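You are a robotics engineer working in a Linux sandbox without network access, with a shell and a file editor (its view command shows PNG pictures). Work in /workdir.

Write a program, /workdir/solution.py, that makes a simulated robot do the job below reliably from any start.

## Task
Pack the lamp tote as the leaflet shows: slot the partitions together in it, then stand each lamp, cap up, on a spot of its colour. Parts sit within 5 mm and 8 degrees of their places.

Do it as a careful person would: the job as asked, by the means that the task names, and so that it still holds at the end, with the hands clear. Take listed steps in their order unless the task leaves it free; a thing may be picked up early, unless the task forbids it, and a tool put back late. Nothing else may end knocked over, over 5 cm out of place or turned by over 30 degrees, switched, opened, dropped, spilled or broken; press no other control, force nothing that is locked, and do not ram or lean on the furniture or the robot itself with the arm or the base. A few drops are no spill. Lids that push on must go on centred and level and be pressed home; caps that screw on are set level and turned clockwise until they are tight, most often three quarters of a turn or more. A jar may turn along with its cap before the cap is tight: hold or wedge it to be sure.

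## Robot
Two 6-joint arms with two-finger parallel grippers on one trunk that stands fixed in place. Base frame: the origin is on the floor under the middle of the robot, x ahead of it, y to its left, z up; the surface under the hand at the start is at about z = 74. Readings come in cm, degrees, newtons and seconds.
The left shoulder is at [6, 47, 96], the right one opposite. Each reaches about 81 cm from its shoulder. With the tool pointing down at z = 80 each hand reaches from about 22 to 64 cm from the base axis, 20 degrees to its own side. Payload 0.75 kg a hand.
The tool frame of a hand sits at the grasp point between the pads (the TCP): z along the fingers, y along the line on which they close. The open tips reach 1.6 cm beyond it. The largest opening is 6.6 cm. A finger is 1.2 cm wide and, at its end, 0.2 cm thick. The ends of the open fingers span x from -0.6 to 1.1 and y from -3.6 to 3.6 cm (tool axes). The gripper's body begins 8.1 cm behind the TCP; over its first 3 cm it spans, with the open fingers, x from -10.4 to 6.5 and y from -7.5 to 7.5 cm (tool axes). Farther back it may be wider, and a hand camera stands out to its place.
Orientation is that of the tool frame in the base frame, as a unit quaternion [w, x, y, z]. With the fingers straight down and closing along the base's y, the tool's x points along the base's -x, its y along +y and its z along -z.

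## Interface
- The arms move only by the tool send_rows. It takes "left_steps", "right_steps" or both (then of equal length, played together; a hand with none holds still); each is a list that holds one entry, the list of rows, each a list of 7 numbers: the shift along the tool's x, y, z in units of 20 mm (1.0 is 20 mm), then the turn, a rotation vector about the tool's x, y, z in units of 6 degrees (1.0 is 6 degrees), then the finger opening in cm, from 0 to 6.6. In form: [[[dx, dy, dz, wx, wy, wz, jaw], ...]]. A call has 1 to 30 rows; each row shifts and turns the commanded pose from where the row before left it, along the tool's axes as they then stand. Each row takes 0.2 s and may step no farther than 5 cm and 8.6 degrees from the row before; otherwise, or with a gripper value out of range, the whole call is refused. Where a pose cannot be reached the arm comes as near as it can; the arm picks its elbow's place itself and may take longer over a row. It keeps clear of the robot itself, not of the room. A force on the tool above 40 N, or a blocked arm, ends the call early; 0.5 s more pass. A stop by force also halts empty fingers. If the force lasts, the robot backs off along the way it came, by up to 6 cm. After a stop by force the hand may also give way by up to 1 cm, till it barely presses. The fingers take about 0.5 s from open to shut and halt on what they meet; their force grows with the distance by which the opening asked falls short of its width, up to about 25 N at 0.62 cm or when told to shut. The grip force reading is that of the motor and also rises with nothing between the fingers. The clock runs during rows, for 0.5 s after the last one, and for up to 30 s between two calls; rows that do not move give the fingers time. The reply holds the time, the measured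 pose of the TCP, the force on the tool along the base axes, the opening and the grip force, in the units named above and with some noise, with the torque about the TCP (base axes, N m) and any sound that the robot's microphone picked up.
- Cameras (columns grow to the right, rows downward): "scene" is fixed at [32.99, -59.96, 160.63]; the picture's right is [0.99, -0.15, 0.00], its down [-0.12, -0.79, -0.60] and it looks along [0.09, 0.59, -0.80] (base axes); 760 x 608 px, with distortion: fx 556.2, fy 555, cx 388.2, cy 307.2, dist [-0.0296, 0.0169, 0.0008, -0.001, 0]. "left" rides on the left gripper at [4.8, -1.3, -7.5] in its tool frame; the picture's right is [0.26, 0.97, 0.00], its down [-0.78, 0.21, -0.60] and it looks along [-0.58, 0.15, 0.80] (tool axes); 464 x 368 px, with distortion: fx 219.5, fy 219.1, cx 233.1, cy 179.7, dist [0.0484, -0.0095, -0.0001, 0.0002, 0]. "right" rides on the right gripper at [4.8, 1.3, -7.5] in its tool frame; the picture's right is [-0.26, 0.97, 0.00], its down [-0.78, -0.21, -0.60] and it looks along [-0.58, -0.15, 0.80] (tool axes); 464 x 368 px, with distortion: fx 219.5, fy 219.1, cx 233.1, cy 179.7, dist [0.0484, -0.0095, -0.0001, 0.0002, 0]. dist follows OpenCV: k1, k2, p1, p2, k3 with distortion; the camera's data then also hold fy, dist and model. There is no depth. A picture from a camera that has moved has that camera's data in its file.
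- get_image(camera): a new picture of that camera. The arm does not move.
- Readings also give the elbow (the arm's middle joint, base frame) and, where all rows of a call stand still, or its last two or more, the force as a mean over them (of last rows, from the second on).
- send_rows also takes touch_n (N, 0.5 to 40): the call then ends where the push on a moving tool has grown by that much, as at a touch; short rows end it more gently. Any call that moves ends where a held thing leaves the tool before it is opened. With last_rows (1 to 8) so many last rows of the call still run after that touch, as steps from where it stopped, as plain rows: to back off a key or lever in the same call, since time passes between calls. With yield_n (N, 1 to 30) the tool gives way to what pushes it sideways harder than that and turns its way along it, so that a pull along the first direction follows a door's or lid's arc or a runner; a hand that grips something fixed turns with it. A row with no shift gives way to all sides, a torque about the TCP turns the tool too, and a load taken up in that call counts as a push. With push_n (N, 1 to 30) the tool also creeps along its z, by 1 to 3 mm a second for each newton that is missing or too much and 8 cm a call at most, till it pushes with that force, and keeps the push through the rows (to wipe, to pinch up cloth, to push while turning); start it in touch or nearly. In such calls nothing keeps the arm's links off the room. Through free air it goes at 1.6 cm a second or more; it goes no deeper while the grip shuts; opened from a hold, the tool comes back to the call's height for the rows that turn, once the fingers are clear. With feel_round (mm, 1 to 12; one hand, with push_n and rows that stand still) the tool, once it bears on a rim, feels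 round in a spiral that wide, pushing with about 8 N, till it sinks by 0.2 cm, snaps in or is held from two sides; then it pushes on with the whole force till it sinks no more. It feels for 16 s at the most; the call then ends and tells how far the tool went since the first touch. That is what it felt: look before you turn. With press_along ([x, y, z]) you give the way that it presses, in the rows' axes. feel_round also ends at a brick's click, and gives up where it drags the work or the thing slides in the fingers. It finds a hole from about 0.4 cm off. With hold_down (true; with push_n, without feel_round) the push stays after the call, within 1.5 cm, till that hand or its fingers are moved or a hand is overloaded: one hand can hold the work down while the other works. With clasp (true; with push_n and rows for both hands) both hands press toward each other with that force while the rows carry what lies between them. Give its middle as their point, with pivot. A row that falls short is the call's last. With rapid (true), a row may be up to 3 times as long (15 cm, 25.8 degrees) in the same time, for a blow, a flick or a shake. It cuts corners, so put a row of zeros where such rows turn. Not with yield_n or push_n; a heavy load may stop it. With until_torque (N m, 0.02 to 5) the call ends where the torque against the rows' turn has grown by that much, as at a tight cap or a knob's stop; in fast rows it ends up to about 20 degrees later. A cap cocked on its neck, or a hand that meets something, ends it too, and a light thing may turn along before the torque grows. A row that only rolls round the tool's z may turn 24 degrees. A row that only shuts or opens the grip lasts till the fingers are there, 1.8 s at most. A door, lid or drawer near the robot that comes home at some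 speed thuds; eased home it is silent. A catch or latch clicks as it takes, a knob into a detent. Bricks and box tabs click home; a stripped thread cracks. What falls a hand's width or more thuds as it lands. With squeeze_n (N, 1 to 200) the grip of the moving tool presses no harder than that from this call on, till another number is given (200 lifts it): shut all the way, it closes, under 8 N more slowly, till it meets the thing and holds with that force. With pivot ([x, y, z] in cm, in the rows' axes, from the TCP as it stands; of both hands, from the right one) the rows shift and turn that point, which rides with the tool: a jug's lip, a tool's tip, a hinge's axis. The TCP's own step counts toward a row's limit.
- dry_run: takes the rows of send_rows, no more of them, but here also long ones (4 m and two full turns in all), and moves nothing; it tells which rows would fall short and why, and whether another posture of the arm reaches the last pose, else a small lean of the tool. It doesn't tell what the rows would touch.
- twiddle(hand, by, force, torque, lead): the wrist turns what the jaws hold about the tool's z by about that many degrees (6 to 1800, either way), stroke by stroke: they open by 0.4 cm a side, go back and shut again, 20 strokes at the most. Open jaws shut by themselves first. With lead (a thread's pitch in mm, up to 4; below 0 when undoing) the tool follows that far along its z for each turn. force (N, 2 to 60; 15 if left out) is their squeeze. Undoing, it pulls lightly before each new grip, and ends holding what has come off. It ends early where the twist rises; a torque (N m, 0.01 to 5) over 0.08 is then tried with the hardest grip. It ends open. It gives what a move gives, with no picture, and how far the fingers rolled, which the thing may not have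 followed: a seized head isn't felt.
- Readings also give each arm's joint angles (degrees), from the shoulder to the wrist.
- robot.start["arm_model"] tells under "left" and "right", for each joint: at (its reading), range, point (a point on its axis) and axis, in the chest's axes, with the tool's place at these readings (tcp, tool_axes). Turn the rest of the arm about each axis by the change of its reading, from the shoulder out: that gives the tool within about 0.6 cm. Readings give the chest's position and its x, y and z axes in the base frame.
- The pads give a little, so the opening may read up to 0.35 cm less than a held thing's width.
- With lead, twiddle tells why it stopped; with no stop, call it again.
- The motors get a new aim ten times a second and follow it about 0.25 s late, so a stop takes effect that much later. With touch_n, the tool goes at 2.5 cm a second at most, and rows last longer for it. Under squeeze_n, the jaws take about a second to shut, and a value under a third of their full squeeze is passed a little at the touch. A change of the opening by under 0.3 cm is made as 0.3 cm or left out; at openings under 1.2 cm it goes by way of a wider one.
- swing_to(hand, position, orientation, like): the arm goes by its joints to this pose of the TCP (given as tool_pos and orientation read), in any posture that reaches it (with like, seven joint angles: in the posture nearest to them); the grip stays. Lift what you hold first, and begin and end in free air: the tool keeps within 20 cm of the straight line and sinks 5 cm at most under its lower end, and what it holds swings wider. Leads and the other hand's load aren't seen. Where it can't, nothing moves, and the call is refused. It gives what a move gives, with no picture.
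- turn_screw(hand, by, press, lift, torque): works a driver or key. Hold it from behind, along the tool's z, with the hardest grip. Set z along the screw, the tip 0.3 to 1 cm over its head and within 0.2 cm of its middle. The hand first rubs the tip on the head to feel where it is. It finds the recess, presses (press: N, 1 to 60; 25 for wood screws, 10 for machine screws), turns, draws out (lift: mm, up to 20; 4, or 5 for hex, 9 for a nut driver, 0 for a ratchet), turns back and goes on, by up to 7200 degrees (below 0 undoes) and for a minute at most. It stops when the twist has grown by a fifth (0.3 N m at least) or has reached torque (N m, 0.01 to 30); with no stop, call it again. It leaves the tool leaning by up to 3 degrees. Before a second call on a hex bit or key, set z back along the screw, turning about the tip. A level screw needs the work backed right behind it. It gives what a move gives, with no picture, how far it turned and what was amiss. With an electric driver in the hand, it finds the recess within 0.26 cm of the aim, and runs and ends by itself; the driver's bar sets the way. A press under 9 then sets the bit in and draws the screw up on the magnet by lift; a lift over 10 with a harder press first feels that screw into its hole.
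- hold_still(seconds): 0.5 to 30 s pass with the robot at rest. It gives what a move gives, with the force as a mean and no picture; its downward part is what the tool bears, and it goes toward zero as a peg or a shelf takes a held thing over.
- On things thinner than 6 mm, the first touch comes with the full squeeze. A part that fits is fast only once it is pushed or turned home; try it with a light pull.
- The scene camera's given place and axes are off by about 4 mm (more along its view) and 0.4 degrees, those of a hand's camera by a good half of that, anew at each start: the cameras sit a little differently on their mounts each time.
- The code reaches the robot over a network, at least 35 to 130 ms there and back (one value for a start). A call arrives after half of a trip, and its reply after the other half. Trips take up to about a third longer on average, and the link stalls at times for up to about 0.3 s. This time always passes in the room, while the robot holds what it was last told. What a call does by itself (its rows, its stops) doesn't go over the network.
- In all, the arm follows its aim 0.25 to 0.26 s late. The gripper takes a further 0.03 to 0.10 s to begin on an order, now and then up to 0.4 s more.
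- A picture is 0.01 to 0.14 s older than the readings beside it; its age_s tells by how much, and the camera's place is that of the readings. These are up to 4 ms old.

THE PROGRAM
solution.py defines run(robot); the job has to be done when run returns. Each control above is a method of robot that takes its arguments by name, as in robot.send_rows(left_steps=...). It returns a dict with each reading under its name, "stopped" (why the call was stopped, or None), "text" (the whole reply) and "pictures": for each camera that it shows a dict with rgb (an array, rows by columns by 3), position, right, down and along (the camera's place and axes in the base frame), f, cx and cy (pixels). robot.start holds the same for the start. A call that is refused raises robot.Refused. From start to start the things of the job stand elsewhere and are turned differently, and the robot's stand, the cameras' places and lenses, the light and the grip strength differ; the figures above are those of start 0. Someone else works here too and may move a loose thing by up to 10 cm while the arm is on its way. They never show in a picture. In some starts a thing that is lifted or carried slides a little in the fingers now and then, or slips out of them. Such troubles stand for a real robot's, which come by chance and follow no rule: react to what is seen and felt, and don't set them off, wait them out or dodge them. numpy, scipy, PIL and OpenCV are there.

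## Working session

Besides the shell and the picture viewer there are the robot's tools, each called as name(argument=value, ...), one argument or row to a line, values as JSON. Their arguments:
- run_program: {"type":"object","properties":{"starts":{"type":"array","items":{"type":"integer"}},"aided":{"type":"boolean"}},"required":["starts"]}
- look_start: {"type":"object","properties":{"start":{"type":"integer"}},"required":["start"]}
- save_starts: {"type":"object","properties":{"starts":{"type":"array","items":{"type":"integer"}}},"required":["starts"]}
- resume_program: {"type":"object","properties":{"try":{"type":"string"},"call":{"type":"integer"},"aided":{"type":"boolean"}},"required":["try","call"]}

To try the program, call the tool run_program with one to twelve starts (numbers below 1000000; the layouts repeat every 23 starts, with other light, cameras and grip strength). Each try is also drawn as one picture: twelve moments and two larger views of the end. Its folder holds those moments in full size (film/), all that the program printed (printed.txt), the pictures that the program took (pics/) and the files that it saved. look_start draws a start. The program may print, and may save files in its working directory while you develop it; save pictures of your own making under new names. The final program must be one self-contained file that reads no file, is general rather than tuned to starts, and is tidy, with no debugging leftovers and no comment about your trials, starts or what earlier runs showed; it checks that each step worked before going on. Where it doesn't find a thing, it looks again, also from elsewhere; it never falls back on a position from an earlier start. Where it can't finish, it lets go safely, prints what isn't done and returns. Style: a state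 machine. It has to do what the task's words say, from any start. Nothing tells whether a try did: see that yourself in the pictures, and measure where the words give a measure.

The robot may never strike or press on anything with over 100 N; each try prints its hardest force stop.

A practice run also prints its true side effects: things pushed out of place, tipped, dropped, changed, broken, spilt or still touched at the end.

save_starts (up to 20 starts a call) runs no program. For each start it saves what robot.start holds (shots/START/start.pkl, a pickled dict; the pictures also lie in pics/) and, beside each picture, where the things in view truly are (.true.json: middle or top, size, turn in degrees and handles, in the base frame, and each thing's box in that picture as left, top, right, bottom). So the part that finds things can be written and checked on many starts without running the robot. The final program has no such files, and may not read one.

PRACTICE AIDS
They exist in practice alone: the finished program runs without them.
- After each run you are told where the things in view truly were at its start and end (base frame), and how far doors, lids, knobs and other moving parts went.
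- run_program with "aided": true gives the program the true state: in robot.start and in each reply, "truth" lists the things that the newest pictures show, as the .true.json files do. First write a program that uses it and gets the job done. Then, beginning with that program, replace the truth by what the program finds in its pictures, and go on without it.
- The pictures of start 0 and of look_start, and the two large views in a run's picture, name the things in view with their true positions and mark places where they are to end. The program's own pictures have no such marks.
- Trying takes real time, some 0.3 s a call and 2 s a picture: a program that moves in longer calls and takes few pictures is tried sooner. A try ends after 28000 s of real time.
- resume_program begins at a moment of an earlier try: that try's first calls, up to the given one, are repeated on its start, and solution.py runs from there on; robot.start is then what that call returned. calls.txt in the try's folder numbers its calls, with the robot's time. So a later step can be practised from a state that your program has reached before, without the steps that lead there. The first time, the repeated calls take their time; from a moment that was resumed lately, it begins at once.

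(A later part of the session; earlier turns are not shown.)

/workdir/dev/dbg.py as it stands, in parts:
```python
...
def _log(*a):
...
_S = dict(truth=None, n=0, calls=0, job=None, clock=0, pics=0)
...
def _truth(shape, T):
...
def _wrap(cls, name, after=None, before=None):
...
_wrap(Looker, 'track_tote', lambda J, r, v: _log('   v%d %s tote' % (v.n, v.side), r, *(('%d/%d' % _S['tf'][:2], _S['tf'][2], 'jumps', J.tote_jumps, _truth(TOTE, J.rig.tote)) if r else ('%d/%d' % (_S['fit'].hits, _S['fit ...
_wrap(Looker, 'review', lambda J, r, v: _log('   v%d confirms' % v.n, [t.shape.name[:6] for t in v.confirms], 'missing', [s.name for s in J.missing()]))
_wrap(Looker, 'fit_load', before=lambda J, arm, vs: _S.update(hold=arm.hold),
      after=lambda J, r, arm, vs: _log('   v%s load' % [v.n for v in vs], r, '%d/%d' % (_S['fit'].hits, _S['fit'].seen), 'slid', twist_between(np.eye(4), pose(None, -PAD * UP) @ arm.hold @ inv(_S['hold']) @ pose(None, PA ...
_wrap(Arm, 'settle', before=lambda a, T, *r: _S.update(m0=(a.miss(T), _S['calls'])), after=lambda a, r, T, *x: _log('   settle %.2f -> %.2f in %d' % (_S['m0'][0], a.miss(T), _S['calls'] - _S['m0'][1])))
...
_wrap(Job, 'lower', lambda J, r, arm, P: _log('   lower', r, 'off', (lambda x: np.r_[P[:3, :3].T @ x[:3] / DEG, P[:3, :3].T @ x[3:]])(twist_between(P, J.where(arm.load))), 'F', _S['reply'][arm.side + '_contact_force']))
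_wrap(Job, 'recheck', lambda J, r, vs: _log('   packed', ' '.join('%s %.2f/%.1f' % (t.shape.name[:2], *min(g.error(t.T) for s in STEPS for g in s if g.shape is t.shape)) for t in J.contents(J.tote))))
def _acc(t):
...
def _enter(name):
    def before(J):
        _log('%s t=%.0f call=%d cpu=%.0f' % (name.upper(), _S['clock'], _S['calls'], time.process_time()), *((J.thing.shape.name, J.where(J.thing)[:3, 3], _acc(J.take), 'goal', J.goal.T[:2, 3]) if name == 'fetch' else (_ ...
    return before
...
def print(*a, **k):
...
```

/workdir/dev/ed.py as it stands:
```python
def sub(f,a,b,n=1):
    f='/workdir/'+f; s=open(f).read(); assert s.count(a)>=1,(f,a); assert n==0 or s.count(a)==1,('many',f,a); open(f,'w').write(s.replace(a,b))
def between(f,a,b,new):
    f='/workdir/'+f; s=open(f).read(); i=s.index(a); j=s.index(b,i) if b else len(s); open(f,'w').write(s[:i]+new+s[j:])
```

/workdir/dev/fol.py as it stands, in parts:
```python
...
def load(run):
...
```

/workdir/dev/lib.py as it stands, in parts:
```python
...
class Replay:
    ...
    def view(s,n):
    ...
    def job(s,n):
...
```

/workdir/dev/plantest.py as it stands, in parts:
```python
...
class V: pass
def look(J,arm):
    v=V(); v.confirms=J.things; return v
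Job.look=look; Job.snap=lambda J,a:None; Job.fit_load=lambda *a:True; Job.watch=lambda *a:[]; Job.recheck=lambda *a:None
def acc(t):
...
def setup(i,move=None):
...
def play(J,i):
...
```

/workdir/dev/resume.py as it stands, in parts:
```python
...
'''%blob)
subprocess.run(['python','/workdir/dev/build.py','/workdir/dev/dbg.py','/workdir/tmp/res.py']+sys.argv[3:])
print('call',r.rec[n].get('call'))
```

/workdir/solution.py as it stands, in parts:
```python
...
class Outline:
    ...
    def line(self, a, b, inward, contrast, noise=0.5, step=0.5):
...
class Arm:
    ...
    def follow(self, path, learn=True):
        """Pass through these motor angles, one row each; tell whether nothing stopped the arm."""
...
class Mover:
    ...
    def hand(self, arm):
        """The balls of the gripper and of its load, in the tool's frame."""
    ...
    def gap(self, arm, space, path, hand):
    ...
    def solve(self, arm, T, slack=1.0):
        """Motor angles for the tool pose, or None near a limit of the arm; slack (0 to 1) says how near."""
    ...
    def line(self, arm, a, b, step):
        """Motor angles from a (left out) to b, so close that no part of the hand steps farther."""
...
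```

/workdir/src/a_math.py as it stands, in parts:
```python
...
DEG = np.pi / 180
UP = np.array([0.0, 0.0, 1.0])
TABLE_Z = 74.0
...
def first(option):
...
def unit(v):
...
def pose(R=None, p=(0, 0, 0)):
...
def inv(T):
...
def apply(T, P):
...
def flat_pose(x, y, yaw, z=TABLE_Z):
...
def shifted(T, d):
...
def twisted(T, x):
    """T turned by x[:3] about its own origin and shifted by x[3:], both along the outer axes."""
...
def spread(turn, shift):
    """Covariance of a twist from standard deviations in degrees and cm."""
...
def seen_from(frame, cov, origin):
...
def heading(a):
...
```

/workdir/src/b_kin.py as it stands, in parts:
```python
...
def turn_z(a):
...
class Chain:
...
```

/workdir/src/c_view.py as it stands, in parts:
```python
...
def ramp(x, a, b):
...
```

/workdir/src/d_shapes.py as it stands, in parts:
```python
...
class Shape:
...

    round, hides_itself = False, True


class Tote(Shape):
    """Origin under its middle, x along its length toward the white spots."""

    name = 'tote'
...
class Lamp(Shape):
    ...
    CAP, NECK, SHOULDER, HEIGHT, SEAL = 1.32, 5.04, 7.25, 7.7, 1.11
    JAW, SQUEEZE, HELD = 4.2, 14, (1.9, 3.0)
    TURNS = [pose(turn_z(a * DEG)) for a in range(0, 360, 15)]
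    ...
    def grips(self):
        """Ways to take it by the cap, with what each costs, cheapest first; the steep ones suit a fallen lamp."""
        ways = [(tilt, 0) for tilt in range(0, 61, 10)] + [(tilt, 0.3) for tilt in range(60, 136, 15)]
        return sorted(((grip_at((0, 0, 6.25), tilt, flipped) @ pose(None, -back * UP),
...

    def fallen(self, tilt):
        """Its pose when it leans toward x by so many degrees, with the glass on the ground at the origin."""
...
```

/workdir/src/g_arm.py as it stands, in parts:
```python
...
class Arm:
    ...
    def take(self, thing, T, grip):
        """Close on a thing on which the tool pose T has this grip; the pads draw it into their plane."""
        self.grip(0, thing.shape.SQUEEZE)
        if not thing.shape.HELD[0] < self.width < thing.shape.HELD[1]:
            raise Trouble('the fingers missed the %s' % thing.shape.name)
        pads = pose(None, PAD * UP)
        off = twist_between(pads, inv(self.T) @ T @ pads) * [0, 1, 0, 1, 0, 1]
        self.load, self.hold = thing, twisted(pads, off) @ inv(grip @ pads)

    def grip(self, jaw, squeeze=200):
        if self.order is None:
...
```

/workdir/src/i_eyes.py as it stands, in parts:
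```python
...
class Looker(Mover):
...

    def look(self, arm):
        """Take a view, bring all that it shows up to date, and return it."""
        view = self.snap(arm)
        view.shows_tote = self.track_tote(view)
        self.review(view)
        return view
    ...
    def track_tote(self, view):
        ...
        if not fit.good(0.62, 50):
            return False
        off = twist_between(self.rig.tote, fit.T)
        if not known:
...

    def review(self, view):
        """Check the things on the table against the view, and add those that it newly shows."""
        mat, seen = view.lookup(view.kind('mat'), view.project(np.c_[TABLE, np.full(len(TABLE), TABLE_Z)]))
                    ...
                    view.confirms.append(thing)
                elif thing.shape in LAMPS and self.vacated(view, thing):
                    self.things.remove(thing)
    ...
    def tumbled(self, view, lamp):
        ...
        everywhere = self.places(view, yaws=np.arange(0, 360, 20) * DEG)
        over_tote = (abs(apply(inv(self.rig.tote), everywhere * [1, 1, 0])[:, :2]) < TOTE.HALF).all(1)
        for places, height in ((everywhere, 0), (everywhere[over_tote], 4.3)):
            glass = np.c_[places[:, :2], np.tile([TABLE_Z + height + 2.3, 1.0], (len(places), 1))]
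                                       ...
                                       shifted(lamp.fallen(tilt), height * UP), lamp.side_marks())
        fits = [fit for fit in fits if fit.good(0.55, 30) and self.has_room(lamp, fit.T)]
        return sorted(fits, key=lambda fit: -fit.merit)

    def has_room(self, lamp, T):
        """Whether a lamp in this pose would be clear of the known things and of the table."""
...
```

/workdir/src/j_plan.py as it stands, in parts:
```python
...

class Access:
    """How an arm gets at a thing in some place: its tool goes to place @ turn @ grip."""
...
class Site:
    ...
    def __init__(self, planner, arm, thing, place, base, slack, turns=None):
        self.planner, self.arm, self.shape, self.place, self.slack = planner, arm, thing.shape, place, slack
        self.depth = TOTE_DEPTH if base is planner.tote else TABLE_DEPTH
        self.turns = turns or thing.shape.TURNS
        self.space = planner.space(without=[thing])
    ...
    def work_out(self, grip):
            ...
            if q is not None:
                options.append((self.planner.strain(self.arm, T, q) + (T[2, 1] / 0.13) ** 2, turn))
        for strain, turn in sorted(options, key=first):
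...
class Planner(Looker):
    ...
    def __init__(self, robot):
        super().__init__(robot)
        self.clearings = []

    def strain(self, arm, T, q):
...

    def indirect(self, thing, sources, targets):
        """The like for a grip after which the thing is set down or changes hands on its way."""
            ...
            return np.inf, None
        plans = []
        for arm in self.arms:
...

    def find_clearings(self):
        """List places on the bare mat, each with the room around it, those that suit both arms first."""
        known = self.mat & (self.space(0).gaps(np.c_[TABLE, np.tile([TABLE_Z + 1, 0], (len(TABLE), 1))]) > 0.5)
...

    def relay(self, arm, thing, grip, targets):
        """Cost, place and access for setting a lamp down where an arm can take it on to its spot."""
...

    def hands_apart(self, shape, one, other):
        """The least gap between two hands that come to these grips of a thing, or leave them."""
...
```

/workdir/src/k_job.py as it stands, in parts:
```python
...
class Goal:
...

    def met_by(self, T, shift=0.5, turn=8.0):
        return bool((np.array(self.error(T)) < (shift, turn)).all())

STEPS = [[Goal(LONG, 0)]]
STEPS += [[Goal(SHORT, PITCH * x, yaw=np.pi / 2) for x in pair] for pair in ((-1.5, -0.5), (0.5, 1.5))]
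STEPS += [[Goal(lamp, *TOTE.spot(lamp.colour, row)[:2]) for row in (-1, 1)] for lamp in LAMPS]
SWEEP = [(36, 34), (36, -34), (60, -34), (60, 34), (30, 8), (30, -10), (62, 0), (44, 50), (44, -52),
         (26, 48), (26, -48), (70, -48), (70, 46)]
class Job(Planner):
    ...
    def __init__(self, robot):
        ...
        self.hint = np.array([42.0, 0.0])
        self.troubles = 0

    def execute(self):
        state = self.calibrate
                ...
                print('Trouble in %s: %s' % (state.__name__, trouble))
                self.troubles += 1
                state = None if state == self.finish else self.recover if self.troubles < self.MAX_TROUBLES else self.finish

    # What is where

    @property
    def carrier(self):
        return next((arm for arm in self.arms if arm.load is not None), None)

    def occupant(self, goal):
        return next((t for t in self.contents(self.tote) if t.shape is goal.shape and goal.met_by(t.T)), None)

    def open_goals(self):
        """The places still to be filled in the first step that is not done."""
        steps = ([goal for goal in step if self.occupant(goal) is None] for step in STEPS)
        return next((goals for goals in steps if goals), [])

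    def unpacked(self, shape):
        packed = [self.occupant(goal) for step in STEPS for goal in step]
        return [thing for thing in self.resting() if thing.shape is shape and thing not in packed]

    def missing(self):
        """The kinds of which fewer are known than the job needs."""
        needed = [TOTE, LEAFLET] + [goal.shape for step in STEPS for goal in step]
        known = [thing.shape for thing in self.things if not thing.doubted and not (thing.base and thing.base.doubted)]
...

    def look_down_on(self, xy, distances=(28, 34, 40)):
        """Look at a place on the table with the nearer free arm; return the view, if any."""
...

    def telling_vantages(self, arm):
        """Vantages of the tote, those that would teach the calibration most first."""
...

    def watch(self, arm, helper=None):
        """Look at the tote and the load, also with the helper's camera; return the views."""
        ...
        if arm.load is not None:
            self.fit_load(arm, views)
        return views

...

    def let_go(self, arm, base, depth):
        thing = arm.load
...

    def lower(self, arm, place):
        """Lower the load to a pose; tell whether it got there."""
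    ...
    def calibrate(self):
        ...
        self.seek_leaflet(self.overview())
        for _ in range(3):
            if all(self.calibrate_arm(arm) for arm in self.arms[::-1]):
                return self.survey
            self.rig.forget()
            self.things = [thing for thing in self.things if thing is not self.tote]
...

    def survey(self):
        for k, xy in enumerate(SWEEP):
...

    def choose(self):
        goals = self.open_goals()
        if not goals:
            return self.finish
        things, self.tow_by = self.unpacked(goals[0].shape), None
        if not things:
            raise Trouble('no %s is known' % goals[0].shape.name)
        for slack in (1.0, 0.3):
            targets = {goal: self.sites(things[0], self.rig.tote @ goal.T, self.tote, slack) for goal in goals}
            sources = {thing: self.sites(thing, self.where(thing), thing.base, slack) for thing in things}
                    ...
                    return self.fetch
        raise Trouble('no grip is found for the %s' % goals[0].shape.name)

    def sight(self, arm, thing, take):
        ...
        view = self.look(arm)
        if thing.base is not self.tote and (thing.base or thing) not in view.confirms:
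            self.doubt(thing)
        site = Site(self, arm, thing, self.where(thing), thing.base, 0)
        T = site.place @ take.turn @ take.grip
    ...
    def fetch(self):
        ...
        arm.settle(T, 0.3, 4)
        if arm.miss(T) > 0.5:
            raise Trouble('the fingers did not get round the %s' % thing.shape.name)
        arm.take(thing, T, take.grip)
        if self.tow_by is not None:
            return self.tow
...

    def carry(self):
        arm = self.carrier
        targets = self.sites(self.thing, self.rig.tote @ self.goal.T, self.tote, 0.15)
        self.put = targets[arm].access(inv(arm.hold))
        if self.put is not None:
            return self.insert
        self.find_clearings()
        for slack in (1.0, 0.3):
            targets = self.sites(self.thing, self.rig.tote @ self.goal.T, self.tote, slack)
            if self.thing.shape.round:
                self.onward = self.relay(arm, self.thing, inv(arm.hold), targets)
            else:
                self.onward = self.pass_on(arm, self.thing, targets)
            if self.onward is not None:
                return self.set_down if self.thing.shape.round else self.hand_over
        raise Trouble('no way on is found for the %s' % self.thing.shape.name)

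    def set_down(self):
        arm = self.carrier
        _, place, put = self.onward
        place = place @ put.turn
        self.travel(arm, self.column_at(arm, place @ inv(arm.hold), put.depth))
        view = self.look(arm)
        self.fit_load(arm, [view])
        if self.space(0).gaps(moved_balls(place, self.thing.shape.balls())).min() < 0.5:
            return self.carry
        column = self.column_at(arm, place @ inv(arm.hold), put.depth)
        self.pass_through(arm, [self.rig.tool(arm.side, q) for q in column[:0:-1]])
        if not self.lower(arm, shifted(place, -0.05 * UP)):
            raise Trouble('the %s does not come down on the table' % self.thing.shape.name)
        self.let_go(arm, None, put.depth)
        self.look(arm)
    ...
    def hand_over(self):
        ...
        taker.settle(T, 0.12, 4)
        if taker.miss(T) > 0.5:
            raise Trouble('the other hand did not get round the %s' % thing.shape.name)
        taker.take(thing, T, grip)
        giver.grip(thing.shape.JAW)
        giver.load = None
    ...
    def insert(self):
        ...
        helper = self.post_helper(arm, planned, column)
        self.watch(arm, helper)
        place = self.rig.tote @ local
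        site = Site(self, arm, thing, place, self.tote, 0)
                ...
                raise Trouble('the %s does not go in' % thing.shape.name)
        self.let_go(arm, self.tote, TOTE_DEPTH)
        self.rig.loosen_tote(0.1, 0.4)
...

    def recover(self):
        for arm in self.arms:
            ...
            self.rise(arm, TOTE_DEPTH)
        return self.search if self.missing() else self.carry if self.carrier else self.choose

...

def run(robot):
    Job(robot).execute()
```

```bash
cd /workdir; cat > tmp/r2.py <<'E'
import sys,re; sys.path.insert(0,'/workdir/dev')
from lib import *
rows=[]
for run in sys.argv[1:]:
    r=Replay(run); L=open(r.dir+'/log.txt').read().split('\n')
    for i,l in enumerate(L):
        m=re.match(r'   v\[(\d+), (\d+)\] load',l)
        if m and L[i-3].startswith('   lower'):
            a,b=map(int,m.groups()); J=r.job(b); arm=J.carrier
            if not arm.load.shape.round: continue
            J2=r.job(b+1); J.rig.x=J2.rig.x
            vs=[r.view(a),r.view(b)]
            for v in vs: v.T=J.rig.camera(v.side,v.q)
            T,pads=J.where(arm.load),arm.T@pose(None,PAD*UP); o=[]
            for tu,sh in ((.8,.12),(2.5,.22),(7.5,.7)):
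                cov=spread(np.array([.8,tu,.8]),np.array([sh,.06,sh]))
                f=Fit(vs,arm.load.shape,T,seen_from(pads,cov,T[:3,3]),J.screens([arm.load]))
                o+=[f.hits,f.seen,np.degrees(np.arccos(min(1,f.T[2,2]))),f.T[2,3]-74.4]
            ts=[t for t in vs[1].truth+vs[0].truth if 'reflector' in t['name'] and np.linalg.norm(apply(T,[0,0,3.85])-t['centre'])<2]
            if ts: rows.append(o+[ts[0]['tilt'],ts[0]['centre'][2]-78.25,np.degrees(np.arccos(min(1,T[2,2]))),a])
            if ts and (o[6]>3 or o[10]>3 or ts[0]['tilt']>2): print(run[4:],np.round(rows[-1],1))
o=np.array(rows)
for k in range(3): print(k,'tilt err rms',np.sqrt(((o[:,4*k+2]-o[:,12])**2).mean()),'z',np.sqrt(((o[:,4*k+3]-o[:,13])**2).mean()))
print('prior',np.sqrt(((o[:,14]-o[:,12])**2).mean()),len(o))
E
OMP_NUM_THREADS=1 python tmp/r2.py 017_start{1,9,20,21,12,19,8}
```

```text
start1 [ 40.   60.    0.4   0.3  37.   58.    0.3   0.3  39.   62.    3.2   0.5   1.    0.2   0.3 122. ]
start1 [ 39.   54.    0.7   0.1  40.   55.    1.3   0.1  44.   57.    4.5   0.3   1.    0.2   0.3 131. ]
start1 [ 22.   41.    0.3   0.   31.   44.    0.5   0.2  33.   41.    3.9   0.2   0.    0.    0.3 176. ]
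start9 [ 21.   34.    0.3   0.1  19.   33.    0.3   0.1  31.   39.    5.3   0.3   0.    0.    0.3 122. ]
start9 [ 33.   55.    0.6  -0.   37.   55.    1.8   0.   35.   55.    3.7   0.2   1.    0.    0.2 158. ]
start20 [ 29.   48.    0.4   0.1  28.   47.    0.8   0.1  39.   49.    5.2   0.3   1.    0.    0.2 105. ]
start20 [ 31.   59.    0.4   0.   31.   59.    1.3  -0.   31.   58.    3.9   0.1   0.    0.    0.4 137. ]
start21 [ 26.   43.    0.3   0.2  32.   44.    0.6   0.2  36.   42.    4.7   0.5   1.    0.2   0.2 119. ]
start21 [ 30.   47.    0.4  -0.   33.   49.    0.8  -0.   33.   49.    5.7   0.2   1.    0.    0.2 137. ]
start21 [ 25.   36.    0.2   0.2  26.   36.    0.8   0.2  28.   38.    3.2   0.2   0.    0.    0.2 176. ]
start21 [ 30.   49.    0.4   0.1  31.   48.    0.5   0.1  43.   50.    3.6   0.2   1.    0.    0.1 185. ]
start12 [38.  54.   0.4  0.1 44.  56.   1.2  0.1 53.  58.   3.8  0.3  1.   0.   0.4 91. ]
start12 [ 39.   58.    0.8   0.   39.   53.    1.7   0.1  43.   53.    5.1   0.3   1.    0.    0.3 109. ]
start12 [ 36.   50.    0.5   0.   39.   48.    1.9   0.1  38.   44.    3.2   0.2   1.    0.    0.5 118. ]
start12 [ 21.   35.    0.3   0.2  23.   36.    0.4   0.2  30.   36.    3.6   0.2   1.    0.    0.3 163. ]
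start19 [40.  52.   0.8  0.2 37.  51.   1.5  0.3 47.  52.   4.8  0.4  1.   0.2  0.4 98. ]
start19 [ 37.   54.    0.6   0.2  43.   56.    1.6   0.3  40.   52.    3.3   0.3   1.    0.    0.4 193. ]
start8 [40.  56.   0.3  0.  47.  60.   2.2  0.2 44.  61.   4.3  0.2  1.   0.   0.3 85. ]
start8 [38.  59.   0.3  0.  44.  59.   1.4  0.1 46.  55.   3.2  0.2  1.   0.   0.1 94. ]
start8 [ 22.   43.    0.1   0.2  21.   40.    0.    0.2  29.   42.    3.6   0.2   0.   -0.    0.2 166. ]
0 tilt err rms 0.6612042406439629 z 0.07814637431075064
1 tilt err rms 0.8549450995064295 z 0.10725340205158639
2 tilt err rms 2.142295595191403 z 0.1613251826008447
prior 0.7144161008271274 71
```

```bash
cd /workdir; python - <<'E'
import sys; sys.path.insert(0,'dev')
from ed import *
f='src/d_shapes.py'
sub(f,"JAW, SQUEEZE, HELD = 4.2, 14, (1.9, 3.0)","JAW, SQUEEZE, HELD = 4.2, 24, (1.9, 3.0)")
f='src/i_eyes.py'
sub(f,'''    def review(self, view):
        """Check the things on the table against the view, and add those that it newly shows."""''','''    def review(self, view, wary=False):
        """Check the things on the table against the view, and add those that it newly shows.

        A lamp is given up once its place is seen bare or, when wary, once it does not fit there.
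        """''')
sub(f,"elif thing.shape in LAMPS and self.vacated(view, thing):","elif thing.shape in LAMPS and (wary and found is False or self.vacated(view, thing)):")
sub(f,"    def look(self, arm):","    def look(self, arm, wary=False):")
sub(f,"        view.shows_tote = self.track_tote(view)\n        self.review(view)","        self.track_tote(view)\n        self.review(view, wary)")
sub(f,"        over_tote = (abs(apply(inv(self.rig.tote), everywhere * [1, 1, 0])[:, :2]) < TOTE.HALF).all(1)\n        for places, height in ((everywhere, 0), (everywhere[over_tote], 4.3)):",
"        for places, height in ((everywhere, 0), (everywhere[self.over_tote(everywhere)], 4.3)):")
sub(f,"fit.good(0.55, 30) and self.has_room(lamp, fit.T)]","fit.good(0.48, 26) and self.has_room(lamp, fit.T)]")
between(f,"    def has_room(self",None,'''    def over_tote(self, P):
        return (abs(apply(inv(self.rig.tote), P)[..., :2]) < TOTE.HALF).all(-1)

    def has_room(self, lamp, T):
        """Whether a lamp in this pose would be clear of the known things and of the table."""
        return self.space().gaps(moved_balls(T, lamp.balls())).min() > -0.7

    def add_lamp(self, views, lamp, guesses):
        """Add a lamp in the posture on which several views agree, if there is one."""
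        guesses = guesses + [fit.T for view in views for fit in self.tumbled(view, lamp)[:2]]
        fits = [Fit(views, lamp, T, spread(5, 0.5), self.screens(), True) for T in guesses]
        fit = max((fit for fit in fits if self.has_room(lamp, fit.T)), key=lambda fit: fit.merit, default=None)
        if fit is not None and fit.good(0.45, 55):
            T, cov, in_tote = fit.T, fit.doubt, self.over_tote(apply(fit.T, 1.6 * UP))
            if T[2, 2] > np.cos(9 * DEG) and T[2, 3] < TABLE_Z + 1:
                T, cov = flat_pose(*apply(T, 5 * UP)[:2], 0, TABLE_Z + TOTE.FLOOR * in_tote), on_table(1, 0.2)
            self.things.append(Thing(lamp, inv(self.rig.tote) @ T, self.tote) if in_tote else Thing(lamp, T, cov=cov))

    def reseat_plates(self, view):
        """Add the partitions that stand in a holder's seat which was thought empty."""
        for holder in (thing for thing in view.confirms if thing.shape in HOLDERS):
            for seat in holder.shape.seats:
                if all(abs(thing.T[1, 3] - seat[1, 3]) > 1 for thing in self.contents(holder)):
                    thing = Thing(holder.shape.plate, seat, holder)
                    if self.fit_seated(view, thing):
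                        self.things.append(thing)

    def fit_seated(self, view, thing):
        """Fit a partition in its holder, along which it can slide; None if too little of it is in sight."""
        T = self.where(thing)
        cov = seen_from(T, spread(np.array([0.5, 0.3, 0.3]), np.array([0.4, 0.05, 0.03])), T[:3, 3])
        fit = Fit([view], thing.shape, T, cov, self.screens([thing]))
        if fit.good(0.55, 20):
            thing.T = thing.T @ pose(None, (inv(T) @ fit.T)[:3, 3] * [1, 0, 0])
        return fit.good(0.55, 20) if fit.seen >= 25 else None

    def fit_load(self, arm, views, margin=1.06):
        """Find how the load sits in the fingers; a far slide has to fit better, by the margin, than a slight one."""
        arm.check_load()
        T, pads = self.where(arm.load), arm.T @ pose(None, PAD * UP)
        fits = []
        for slack in (1.0, 3.0):
            cov = spread(np.array([0.8, 2.5 * slack, 0.8]), np.array([0.2 * slack, 0.06, 0.25 * slack]))
            fits.append(Fit(views, arm.load.shape, T, seen_from(pads, cov, T[:3, 3]), self.screens([arm.load])))
        fit = fits[1] if fits[1].hits > margin * fits[0].hits + 2 else fits[0]
        if fit.good(0.5, 24):
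            arm.hold = inv(arm.T) @ fit.T

    def recheck(self, views):
        """Measure anew how the things in the tote stand."""
        for thing in self.contents(self.tote):
            T, screens = self.where(thing), self.screens([thing])
            fit = Fit(views, thing.shape, T, spread(np.array([0.3, 0.3, 1.5]), np.array([0.15, 0.15, 0.03])), screens)
            if fit.share < 0.5:
                loose = Fit(views, thing.shape, T, spread(5, 0.5), screens)
                fit = loose if loose.good(0.6, 2 * fit.hits + 10) else fit
            if fit.good(0.42, 25):
                thing.T = inv(self.rig.tote) @ fit.T


''')

f='src/j_plan.py'
between(f,"    def indirect(self","        plans = []",'''    def indirect(self, thing, sources, targets, lay=True):
        """The like for a grip after which the thing is set down or changes hands on its way."""
        if thing.shape.round:
            options = sorted((option for arm in self.arms for option in sources[arm].options()), key=first)
            for lying, (cost, take) in itertools.product((False, True)[:1 + lay], options[:8]):
                onward = self.relay(take.arm, thing, take.grip, targets, lying)
                if onward:
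                    return DETOUR_COST + cost + onward[0], take
            return np.inf, None
''')
sub(f,'''    def find_clearings(self):
        """List places on the bare mat, each with the room around it, those that suit both arms first."""''','''    def find_clearings(self, shun=()):
        """List places on the bare mat, far from those to shun, with the room around; those that suit both arms first."""''')
sub(f,"        self.clearings = []\n        while","        for xy in shun:\n            cost[np.linalg.norm(TABLE - xy, axis=1) < 15] = np.inf\n        self.clearings = []\n        while")
between(f,"    def relay(self","    def hands_apart",'''    def rests(self, arm, thing, grip, postures):
        """The clearings at which the arm can set a thing down in one of these postures: the sites and the access."""
        space = self.space(0, without=[thing])
        for (xy, _), posture in itertools.product(self.clearings, postures):
            place = flat_pose(*xy, 0) @ posture
            if space.gaps(moved_balls(place, thing.shape.balls())).min() > 0.9:
                sites = self.sites(thing, place, None, 1.0)
                put = sites[arm].access(grip)
                if put:
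                    yield sites, put

    def relay(self, arm, thing, grip, targets, lying=False):
        """Cost, place and access for setting a lamp down where it can be taken on toward its spot."""
        postures = around_z(thing.shape.fallen(thing.shape.LYING)) if lying else [np.eye(4)]
        for sites, put in itertools.islice(self.rests(arm, thing, grip, postures), 30):
            cost = (self.indirect(thing, sites, targets, False) if lying else self.direct(sites, targets))[0]
            if np.isfinite(cost):
                return cost + put.cost, sites[arm].place, put
        return None

    def aside(self, arm, thing, grip):
        """The like for a thing that is just to be set down."""
        for sites, put in self.rests(arm, thing, grip, around_z(np.eye(4))[:1 if thing.shape.round else 8]):
            return put.cost, sites[arm].place, put
        return None

    def obstacle(self, spots):
        """The nearest lamp that stands close by one of these spots and can be set aside, with the access to it."""
        self.find_clearings(spots)
        lamps = [(cdist([thing.T[:2, 3]], spots).min(), thing) for thing in self.contents(None) if thing.shape.round]
        for far, thing in sorted(lamps, key=first):
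            for site in self.sites(thing, thing.T, None, 0.5).values() if 1 < far < 14 else []:
                for _, take in site.options()[:4]:
                    if self.aside(take.arm, thing, take.grip):
                        return thing, take
        return None, None

''')
sub(f,'''class Access:''','''def around_z(T):
    return [pose(turn_z(a * DEG)) @ T for a in range(0, 360, 45)]


class Access:''')

f='src/k_job.py'
sub(f,'''        self.troubles = 0

''','''        self.shun = []
        self.troubles = self.corrections = 0

''')
between(f,"                self.troubles += 1","    # What is where",'''                self.troubles += 1
                state = self.recover if self.troubles <= self.MAX_TROUBLES + 1 and state != self.finish else \\
                    self.finish if state != self.finish else None
        left = [goal.shape.name for goal in GOALS if self.occupant(goal, TOLERANCE) is None]
        print('Not done: ' + ', '.join(left) if left else 'The tote is packed.')

''')
between(f,"    def met_by(self","STEPS = [[",'''    def met_by(self, T, shift):
        return bool((np.array(self.error(T)) < (shift, 8.0)).all())


TOLERANCE = 0.5
''')
sub(f,"SWEEP = [","GOALS = [goal for step in STEPS for goal in step]\nSWEEP = [")
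between(f,"    def occupant(self","    def open_goals",'''    @property
    def giving_up(self):
        return self.troubles >= self.MAX_TROUBLES

    def occupant(self, goal, shift=None):
        """The thing that sits in a place; a good margin is asked for, less so with each correction made."""
        shift = shift or TOLERANCE - 0.08 + 0.03 * self.corrections
        return next((t for t in self.contents(self.tote) if t.shape is goal.shape and goal.met_by(t.T, shift)), None)

''')
between(f,"    def unpacked(self","    def missing",'''    def unpacked(self, shape):
        """The things of a kind that are to be dealt with next: those astray in the tote before any other."""
        packed = [self.occupant(goal) for goal in GOALS]
        things = [thing for thing in self.resting() if thing.shape is shape and thing not in packed]
        return [thing for thing in things if thing.base is self.tote] or things

''')
sub(f,"[goal.shape for step in STEPS for goal in step]","[goal.shape for goal in GOALS]")
between(f,"    def look_down_on(self","    def telling_vantages",'''    def visit(self, target, distances, cost):
        """Bring the nearer free arm to a vantage of the target; return that arm, if any."""
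        for arm in sorted(self.arms, key=lambda arm: np.linalg.norm(arm.chain.shoulder - target)):
            for _ in range(2 if arm.load is None else 0):
                if self.go_and_see(arm, target, distances, cost):
                    return arm
                self.park(self.other(arm))
        return None

    def look_down_on(self, xy, wary=False):
        arm = self.visit(np.r_[xy, TABLE_Z + 2], (28, 34, 40), lambda sight, far: 3 * sight[2] + 0.05 * far)
        return arm and self.look(arm, wary)

    def circle(self, targets):
        """Close views, one of each target, from directions that differ."""
        views, sights = [], []
        for target in targets:
            arm = self.visit(target, (18, 23, 29), lambda sight, far: 3 * sight[2] + 0.08 * far + sum(
                3 * ramp(sight @ other, 0.85, 1) for other in sights))
            if arm is not None:
                views.append(self.snap(arm))
                self.track_tote(views[-1])
                sights.append(unit(target - views[-1].T[:3, 3]))
        for view in views:
            view.T = self.rig.camera(view.side, view.q)
        return views

''')
sub(f,"    def watch(self, arm, helper=None):","    def watch(self, arm, helper, margin=1.06):")
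sub(f,"            self.fit_load(arm, views)\n        return views","            self.fit_load(arm, views, margin)\n        return views")
between(f,"    def let_go(self","    def lower",'''    def let_go(self, arm, base, place, depth):
        """Open the hand over a load that has come to rest at about this place, and rise."""
        thing = arm.load
        T = shifted(place, (self.where(thing) - place)[:3, 3] * [1, 1, 0])
        arm.grip(thing.shape.JAW - 0.4)
        arm.load = None
        thing.base, thing.cov = base, on_table(2, 0.2)
        thing.T = T if base is None else inv(self.where(base)) @ T
        self.rise(arm, depth)

''')
between(f,"    def choose(self):","        for slack in (1.0, 0.3):\n            targets = {goal",'''    def choose(self):
        goals = self.open_goals()
        if not goals or self.giving_up:
            return self.finish if goals else self.inspect
        things, self.tow_by = self.unpacked(goals[0].shape), None
        if not things:
            raise Trouble('no %s is known' % goals[0].shape.name)
        self.corrections += things[0].base is self.tote
''')
sub(f,'''        raise Trouble('no grip is found for the %s' % goals[0].shape.name)
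''','''        self.shun = [T[:2, 3] for T in [self.where(things[0]), self.rig.tote @ goals[0].T]]
        self.goal, (self.thing, self.take) = None, self.obstacle(self.shun)
        if self.take is None:
            raise Trouble('no grip is found for the %s' % goals[0].shape.name)
        self.troubles += 0.5
        return self.fetch
''')
sub(f,'''        if thing.base is not self.tote and (thing.base or thing) not in view.confirms:
            self.doubt(thing)
''','''        if thing.base is self.tote:
            self.recheck([view])
        elif (thing.base or thing) not in view.confirms:
            self.doubt(thing)
        elif thing.base is not None:
            self.fit_seated(view, thing)
''')
between(f,"    def carry(self):","        self.travel(arm, self.column_at(arm, place @ inv(arm.hold), put.depth))",'''    def carry(self):
        arm, thing = self.carrier, self.thing
        grip = inv(arm.hold)
        if self.goal is None or self.giving_up:
            self.find_clearings(self.shun)
            self.onward = self.aside(arm, thing, grip)
            if self.onward is None:
                raise Trouble('no room is found for the %s' % thing.shape.name)
            return self.set_down
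        place = self.rig.tote @ self.goal.T
        self.put = Site(self, arm, thing, place, self.tote, 0.15).access(grip)
        if self.put is not None and self.put.cost < DETOUR_COST + 1:
            return self.insert
        self.find_clearings()
        for lying, slack in itertools.product((False, True)[:1 + thing.shape.round], (1.0, 0.3)):
            targets = self.sites(thing, place, self.tote, slack)
            self.onward = self.relay(arm, thing, grip, targets, lying) if thing.shape.round else \\
                self.pass_on(arm, thing, targets)
            if self.put is not None and (self.onward is None or self.onward[0] > self.put.cost - 1.5):
                return self.insert
            if self.onward is not None:
                return self.set_down if thing.shape.round else self.hand_over
        raise Trouble('no way on is found for the %s' % thing.shape.name)

    def set_down(self):
        arm = self.carrier
        _, place, put = self.onward
        place = place @ put.turn
''')
sub(f,"self.let_go(arm, None, put.depth)","self.let_go(arm, None, place, put.depth)")
sub(f,'''        if taker.miss(T) > 0.5:
            raise Trouble('the other hand did not get round the %s' % thing.shape.name)
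        taker.take(thing, T, grip)
''','''        if taker.miss(T) > 0.5 or not taker.take(thing, T, grip):
            taker.grip(thing.shape.JAW)
            self.glide(taker, T @ self.BACK_OFF)
            raise Trouble('the other hand did not get hold of the %s' % thing.shape.name)
''')
sub(f,'''        if arm.miss(T) > 0.5:
            raise Trouble('the fingers did not get round the %s' % thing.shape.name)
        arm.take(thing, T, take.grip)
''','''        if arm.miss(T) > 0.5 or not arm.take(thing, T, take.grip):
            arm.grip(thing.shape.JAW)
            raise Trouble('the fingers did not get hold of the %s' % thing.shape.name)
''')
sub(f,"                self.watch(arm, helper)\n                P =","                self.watch(arm, helper, 1.5)\n                P =")
between(f,"        self.let_go(arm, self.tote, TOTE_DEPTH)","    def recover(self):",'''        self.let_go(arm, self.tote, self.rig.tote @ local, TOTE_DEPTH)
        self.rig.loosen_tote(0.1, 0.4)
        self.recheck(self.watch(arm, helper))
        self.troubles *= self.occupant(self.goal) is None
        return self.choose

    def inspect(self):
        for end in (-1, 1):
            self.recheck(self.circle([apply(self.rig.tote, [end * x, 0, 6]) for x in (4, 9)]))
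        return self.choose if self.open_goals() else self.finish

''')
between(f,"        return self.search if self.missing() else self.carry if self.carrier else self.choose","def run(robot):",'''        return self.search if self.missing() and not self.giving_up else self.resume

    def resume(self):
        return self.choose if self.carrier is None else self.carry

    def search(self):
        around = [self.hint + 11 * heading(a)[:2] for a in np.arange(4) * np.pi / 2]
        for xy in [self.hint, None] + around + SWEEP:
            known = list(self.things)
            view = self.overview() if xy is None else self.look_down_on(xy, True)
            if xy is None:
                self.review(view)
            if view is not None:
                self.examine(view, [thing for thing in self.things if thing not in known and thing.shape.round])
            if not self.missing():
                return self.resume
        self.troubles += self.MAX_TROUBLES / 2 - 1
        raise Trouble('not found: ' + ', '.join(shape.name for shape in self.missing()))

    def finish(self):
        for arm in self.arms:
            self.rise(arm, 1.0)
        for arm in self.arms:
            self.park(arm)


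''')
sub(f,'''    def telling_vantages''','''    def examine(self, view, found):
        """Look closely at the lamps that a search has found, and at what may be a fallen one."""
        self.things = [thing for thing in self.things if thing not in found]
        if self.missing() & {LONG, SHORT}:
            self.reseat_plates(view)
        for lamp in (lamp for lamp in LAMPS if lamp in self.missing()):
            guesses = [thing.T for thing in found if thing.shape is lamp] + [fit.T for fit in self.tumbled(view, lamp)[:3]]
            if guesses:
                self.add_lamp(self.circle([apply(guesses[0], 3 * UP)] * 3), lamp, guesses)

    def telling_vantages''')
sub('src/g_arm.py','''        """Close on a thing on which the tool pose T has this grip; the pads draw it into their plane."""''','''        """Close on a thing on which the tool pose T has this grip; tell whether it is held.

        The pads draw the thing into their plane.
        """''')
sub('src/g_arm.py',"            raise Trouble('the fingers missed the %s' % thing.shape.name)\n","            return False\n")
sub('src/g_arm.py',"twisted(pads, off) @ inv(grip @ pads)\n","twisted(pads, off) @ inv(grip @ pads)\n        return True\n")
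f='dev/dbg.py'
sub(f,"_wrap(Looker, 'review', lambda J, r, v:","_wrap(Looker, 'review', lambda J, r, v, *a:")
sub(f,"before=lambda J, arm, vs: _S.update(hold=arm.hold)","before=lambda J, arm, vs, *a: _S.update(hold=arm.hold)")
sub(f,"after=lambda J, r, arm, vs: _log('   v%s load' % [v.n for v in vs], r,","after=lambda J, r, arm, vs, *a: _log('   v%s load' % [v.n for v in vs], arm.hold is not _S['hold'],")
sub(f,"_wrap(Job, 'recheck'","_wrap(Looker, 'add_lamp', lambda J, r, vs, lamp, g: _log('   v%s add_lamp' % [v.n for v in vs], lamp.name, len(g), lamp not in J.missing(), _truth(lamp, J.where(J.things[-1]))))\n_wrap(Looker, 'recheck'")
sub(f,"'goal', J.goal.T[:2, 3])","'goal', J.goal and J.goal.T[:2, 3])")
sub('dev/plantest.py',"def look(J,arm):","def look(J,arm,w=0):")
sub('dev/plantest.py',"Job.recheck=lambda *a:None","Job.recheck=lambda *a:None; Job.fit_seated=lambda *a:None; Job.circle=lambda *a:[]")
E
python dev/build.py dev/dbg.py; (OMP_NUM_THREADS=1 python dev/plantest.py 21 0 1 2 3 4 5 6 7 8 9 10 > tmp/pa.txt &  OMP_NUM_THREADS=1 python dev/plantest.py 11 12 13 14 15 16 17 18 19 20 22 > tmp/pb.txt; wait); cat tmp/pa.txt tmp/pb.txt | awk '{n=gsub(/>/,">"); h=gsub(/~/,"~"); r=gsub(/_\[/,"_["); printf "%s %s put%d ho%d relay%d %s; ", $1,$2,n,h,r,($0~/TROUBLE/?$0:"")}'
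```

```text
21 14s/3 put15 ho2 relay0 ; 0 11s/2 put15 ho1 relay0 ; 1 13s/3 put15 ho3 relay0 ; 2 10s/2 put15 ho1 relay0 ; 3 10s/2 put15 ho1 relay1 ; 4 7s/1 put15 ho0 relay1 ; 5 7s/1 put15 ho0 relay1 ; 6 14s/2 put15 ho3 relay0 ; 7 10s/2 put15 ho1 relay0 ; 8 8s/2 put15 ho0 relay0 ; 9 9s/1 put15 ho1 relay0 ; 10 8s/1 put15 ho0 relay1 ; 11 7s/1 put15 ho0 relay2 ; 12 8s/1 put15 ho0 relay0 ; 13 8s/1 put15 ho0 relay1 ; 14 12s/2 put15 ho1 relay0 ; 15 8s/1 put15 ho0 relay0 ; 16 8s/1 put15 ho0 relay1 ; 17 9s/2 put15 ho0 relay0 ; 18 9s/2 put15 ho0 relay0 ; 19 7s/1 put15 ho0 relay1 ; 20 12s/3 put15 ho0 relay3 ; 22 8s/1 put15 ho0 relay1 ; 
```

```bash
cd /workdir; python - <<'E'
import sys; sys.path.insert(0,'dev')
from ed import *
f='src/k_job.py'
sub(f,"        self.shun = []\n","        self.shun = []\n        self.calibrated = False\n")
sub(f,"                return self.survey\n","                self.calibrated = True\n                return self.survey\n")
sub(f,'''        return self.search if self.missing() and not self.giving_up else self.resume

    def resume(self):
        return self.choose if self.carrier is None else self.carry
''','''        return self.resume

    def resume(self):
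        if self.giving_up:
            return self.finish if self.carrier is None else self.carry
        if not self.calibrated:
            return self.calibrate
        return self.search if self.missing() else self.choose if self.carrier is None else self.carry
''')
between(f,"        for _ in range(3):\n            if all(self.calibrate_arm","    def survey",'''        self.calibrated = all(self.calibrate_arm(arm) for arm in self.arms[::-1])
        if self.calibrated:
            return self.survey
        self.rig.forget()
        self.things = [thing for thing in self.things if thing is not self.tote]
        raise Trouble('the views of the tote do not agree')

''')
between(f,"                state = self.recover if self.troubles <=","        left = [",'''                hopeless = self.troubles > self.MAX_TROUBLES + 1
                state = None if state == self.finish else self.finish if hopeless else self.recover
''')
E
cat > tmp/t22.py <<'E'
import sys; sys.path.insert(0,'/workdir/dev')
from plantest import *
rng=np.random.default_rng(int(sys.argv[1]))
for i in rng.permutation(23)[:int(sys.argv[2])]:
    J=setup(int(i)); k=int(rng.integers(5))
    for g in GOALS[:5+2*k]:
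        t=[t for t in J.things if t.shape is g.shape and t.base is not J.tote][0]; t.base=J.tote; t.T=g.T
    a,b=[t for t in J.things if t.shape is LAMPS[k]]
    if rng.random()<.5: a,b=b,a
    g=GOALS[5+2*k+int(rng.integers(2))]; b.base=J.tote; b.T=g.T
    sp=J.space(0,without=[a])
    while True:
        az=rng.uniform(0,360); xy=a.T[:2,3]+rng.normal(size=2)*4
        T=flat_pose(*xy,az*DEG)@LAMPS[k].fallen(101)
        if sp.gaps(moved_balls(T,a.shape.balls())).min()>0 and xy[0]>25: break
    a.T=T
    keep=STEPS[:]; STEPS[:]=keep[:4+k]
    print(np.round(xy),'az %.0f'%az,end=' '); play(J,i); STEPS[:]=keep
E
(OMP_NUM_THREADS=1 python tmp/t22.py 1 18 > tmp/pa.txt &  OMP_NUM_THREADS=1 python tmp/t22.py 2 18 > tmp/pb.txt; wait); cat tmp/pa.txt tmp/pb.txt | sed 's/(-\?0\.[0-9],6\.[0-9])//g' | cut -c1-190
```

```text
[33. -0.] az 48 1 4s/2 | bl L90 _[29. -2.] | bl L60f _[30. -1.] | bl L20 >L20:0.3
[56. 40.] az 101 12 1s/0 | gr L50f _[30.  0.] | gr R10 >R10:0.0
[42. 33.] az 195 21 6s/3 | bl L105 _[30. -3.] | bl L50f _[30. -1.] | bl L20 >L20:0.1
[26.  0.] az 221 16 3s/1 | bl L120 _[24. 12.] | bl L75 _[25. 12.] | bl R10 >R10:0.0
[ 41. -22.] az 22 7 1s/1 | gr R75 >R75:2.5
[ 33. -39.] az 302 20 1s/1 | gr R50f >R50f:1.3
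[54. 27.] az 295 22 4s/2 | ye L105 _[29. -2.] | ye L75 _[30. -0.] | ye R20 >R20:0.2
[ 33. -14.] az 69 15 5s/2 | re R120 _[30. -3.] | re L75 _[ 30. -11.] | re L10 >L10:0.0
[37. 31.] az 170 17 4s/2 | wh L90f _[46.  8.] | wh L75 _[47.  9.] | wh L20 >L20:0.0
[61. 24.] az 301 2 4s/2 | wh L120 _[29. -1.] | wh L50f _[29.  0.] | wh R0 >R0:0.0
[35. -7.] az 347 11 5s/2 | bl R90 _[29. -2.] | bl L75 _[30. -4.] | bl R0 >R0:0.0
[49. 35.] az 212 10 1s/1 | wh L60 _[28. -2.] | wh R0 >R0:0.0
[ 49. -39.] az 319 3 1s/1 | gr R60 >R60:0.9
[54. 22.] az 299 4 7s/3 | wh L105 _[26. -1.] | wh L75 _[25.  4.] | wh R0 >R0:0.0
[38. 37.] az 114 5 1s/0 | ye L60 _[32. 10.] | ye R20 >R20:0.0
[55. 15.] az 94 8 1s/1 | ye L60 >L60:0.5
[65. 21.] az 261 0 3s/1 | wh L0 _[30. -1.] | ye L0 _[27.  5.] TROUBLE choose no grip is found for the red lamp
[48. 24.] az 71 9 1s/0 | ye L60 >L60:0.9
[67. 16.] az 246 21 2s/1 | wh L0 _[28.  8.] TROUBLE choose no grip is found for the yellow lamp
[37. -1.] az 232 19 5s/3 | ye R120f _[30.  0.] | ye R50f _[30. -1.] | ye L20 >L20:0.2
[61. 30.] az 158 18 1s/1 | bl L75 _[50.  4.] | bl L20 >L20:0.2
[ 37. -27.] az 249 14 1s/1 | re R60 >R60:2.0
[ 26. -46.] az 14 16 2s/1 | re R75 _[ 26. -48.] | re R10 >R10:0.1
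[53. 26.] az 276 7 19s/9 | ye L90 _[28. -8.] | ye R75 _[29. -1.] | ye L0 >L0:0.0
[30. 18.] az 217 6 6s/3 | wh L105 _[30. -3.] | wh L50f _[30. -1.] | wh R20 >R20:0.0
[ 38. -10.] az 181 22 1s/1 | wh R60f >R60f:0.7
[35. 25.] az 182 12 5s/2 | re L75f _[30. -1.] | re L60f >L60f:0.4
[65. 25.] az 15 17 5s/2 | re L120 _[46.  8.] | re L75 _[58.  0.] | re L40 >L40:0.8
[30. 31.] az 107 2 2s/1 | ye L75 _[45. 17.] | ye L0 >L0:0.0
[66. 13.] az 18 11 2s/1 | wh L20 _[30. -1.] TROUBLE choose no grip is found for the green lamp
[ 29. -22.] az 75 10 4s/2 | bl R105 _[28. -4.] | bl L75 _[28.  8.] | bl R10 >R10:0.0
[ 25. -34.] az 92 13 1s/1 | bl R75 _[ 25. -22.] | bl R0 >R0:0.0
[ 38. -25.] az 297 0 1s/1 | gr R60 >R60:2.1
[ 62. -19.] az 218 15 1s/1 | gr R75 _[29.  5.] | gr R10 >R10:0.2
[32.  2.] az 257 20 1s/1 | ye R50f >R50f:1.0
[36.  5.] az 74 9 1s/1 | gr L75 >L75:1.2
```

```bash
cd /workdir; grep -n "JAW" src/*.py | cut -c1-150
```

```text
src/d_shapes.py:77:    JAW, SQUEEZE, HELD = 2.2, 200, (0.1, 0.6)
src/d_shapes.py:199:    JAW, SQUEEZE, HELD = 4.2, 24, (1.9, 3.0)
src/j_plan.py:60:        hand, load = hand_balls(self.shape.JAW), moved_balls(inv(grip), self.shape.balls())
src/j_plan.py:199:        hand = hand_balls(shape.JAW)
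src/j_plan.py:243:            parts = np.vstack([thing.shape.balls()] + [moved_balls(grip, hand_balls(thing.shape.JAW))
src/j_plan.py:250:        space, hand = self.space(TRAVEL_Z), hand_balls(thing.shape.JAW)
src/k_job.py:233:        arm.grip(thing.shape.JAW - 0.4)
src/k_job.py:322:        arm.jaw = thing.shape.JAW
src/k_job.py:335:            arm.grip(thing.shape.JAW)
src/k_job.py:349:        arm.grip(thing.shape.JAW + 0.6)
src/k_job.py:400:        taker.jaw = thing.shape.JAW
src/k_job.py:410:            taker.grip(thing.shape.JAW)
src/k_job.py:413:        giver.grip(thing.shape.JAW)
src/k_job.py:463:            if arm.load is None and arm.width < SHORT.JAW - 0.5:
src/k_job.py:464:                arm.grip(SHORT.JAW)
```

```bash
cd /workdir; python - <<'E'
import sys; sys.path.insert(0,'dev')
from ed import *
f='src/d_shapes.py'
sub(f,"    round, hides_itself = False, True\n",'''    round, hides_itself = False, True

    def jaw(self, _):
        """How wide the fingers open for it in some pose."""
        return self.JAW
''')
sub(f,"    def fallen(self, tilt):",'''    def jaw(self, T):
        return self.JAW if T[2, 2] > 0.5 else self.JAW - 0.7

    def fallen(self, tilt):''')
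sub(f,"[(tilt, 0.3) for tilt in range(60, 136, 15)]","[(tilt, 0.4) for tilt in range(60, 136, 15)]")
f='src/j_plan.py'
sub(f,"hand_balls(self.shape.JAW), moved","hand_balls(self.shape.jaw(self.place)), moved")
sub(f,"        self.depth = TOTE_DEPTH if base is planner.tote else TABLE_DEPTH\n","        self.in_tote = base is planner.tote\n        self.depth = TOTE_DEPTH if self.in_tote else TABLE_DEPTH\n")
sub(f,"                options.append((self.planner.strain(self.arm, T, q) + (T[2, 1] / 0.13) ** 2, turn))",
"                askew = min((T[2, 1] / 0.13) ** 2, 4 * abs(T[2, 1]) / 0.26) + 5 * self.in_tote * ramp(-T[2, 2], 0.62, 0.5)\n                options.append((self.planner.strain(self.arm, T, q) + askew, turn))")
f='src/k_job.py'
sub(f,"arm.grip(thing.shape.JAW - 0.4)","arm.grip(max(thing.shape.jaw(T) - 0.4, arm.width + 0.9))")
sub(f,"        arm.jaw = thing.shape.JAW\n        self.travel","        arm.jaw = jaw = thing.shape.jaw(self.where(thing))\n        self.travel")
sub(f,"            arm.grip(thing.shape.JAW)\n            raise","            arm.grip(jaw)\n            raise")
E
(OMP_NUM_THREADS=1 python tmp/t22.py 1 18 > tmp/pa.txt &  OMP_NUM_THREADS=1 python tmp/t22.py 2 18 > tmp/pb.txt; wait); cat tmp/pa.txt tmp/pb.txt | sed 's/(-\?0\.[0-9],6\.[0-9])//g' | grep "TROUB\|^\[6\|>.[567]" | cut -c1-190
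```

```text
[ 33. -39.] az 302 20 1s/1 | gr R50f >R50f:1.3
[61. 24.] az 301 2 4s/2 | wh L120 _[29. -1.] | wh L50f _[29.  0.] | wh R0 >R0:0.0
[65. 21.] az 261 0 22s/11 | re L105 _[30. -6.] | re L75 _[32. 17.] | re L0 >L0:0.0
[48. 24.] az 71 9 1s/0 | ye L50f >L50f:1.0
[67. 16.] az 246 21 2s/1 | wh L0 _[28.  8.] TROUBLE choose no grip is found for the yellow lamp
[61. 30.] az 158 18 1s/1 | bl L75 _[50.  4.] | bl L20 >L20:0.2
[65. 25.] az 15 17 5s/1 | re L120 _[46.  8.] | re L75 _[58.  0.] | re L40 >L40:0.8
[66. 13.] az 18 11 2s/1 | wh L20 _[30. -1.] TROUBLE choose no grip is found for the green lamp
[32.  2.] az 257 20 1s/1 | ye R50f >R50f:1.0
```

```bash
cd /workdir; cat > dev/drop.py <<'E'
STEPS[:] = [[g[0]] for g in STEPS[3:]]
_DROPPED = set()
_carry = Job.carry
def carry(J):
    arm, thing = J.carrier, J.thing
    if thing.shape not in _DROPPED:
        _DROPPED.add(thing.shape)
        rng = np.random.default_rng(int(abs(arm.q[0]) * 1e5))
        for _ in range(200):
            az = rng.uniform(0, 2 * np.pi)
            T = shifted(twisted(arm.T, np.r_[heading(az) * 42 * DEG, 0, 0, 0]), -rng.uniform(2, 6) * UP)
            q = J.solve(arm, T)
            if q is not None and abs(q - arm.q).max() < 70 * DEG and J.gap(arm, J.space(), J.line(arm, arm.q, q, 2), J.hand(arm)) > 1: break
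        else: return _carry(J)
        back = arm.q
        arm.follow(J.line(arm, arm.q, q, 2)); arm.grip(5.0)
        J.hint0 = J.where(thing)
        arm.follow(J.line(arm, arm.q, back, 2))
        raise Trouble('TEST DROP ' + thing.shape.name)
    return _carry(J)
Job.carry = carry
E
cat dev/build.py; python dev/build.py dev/dbg.py dev/drop.py; tail -3 solution.py
```

```text
import sys,glob
s=''.join(open(f).read() for f in sorted(glob.glob('/workdir/src/*.py')))
for f in sys.argv[1:]: s+='\n\n'+open(f).read()
open('/workdir/solution.py','w').write(s.rstrip()+'\n')
compile(s,'solution.py','exec')
        raise Trouble('TEST DROP ' + thing.shape.name)
    return _carry(J)
Job.carry = carry
```

```bash
cd /workdir; python - <<'E'
import sys; sys.path.insert(0,'dev')
from ed import *
f='dev/drop.py'
sub(f,"STEPS[:] = [[g[0]] for g in STEPS[3:]]\n","_ALLSTEPS = STEPS[3:]\n_survey = Job.survey\ndef survey(J):\n    k = np.random.default_rng(int(abs(J.rig.x[0]) * 1e3)).permutation(5)[:3]\n    STEPS[:] = [_ALLSTEPS[i] for i in k]\n    return _survey(J)\nJob.survey = survey\n")
sub(f,"    if thing.shape not in _DROPPED:\n        _DROPPED.add(thing.shape)","    n = len(J.contents(J.tote))\n    if n not in _DROPPED and J.goal is not None:\n        _DROPPED.add(n)")
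E
python dev/build.py dev/dbg.py dev/drop.py
```

```text
(no output)
```

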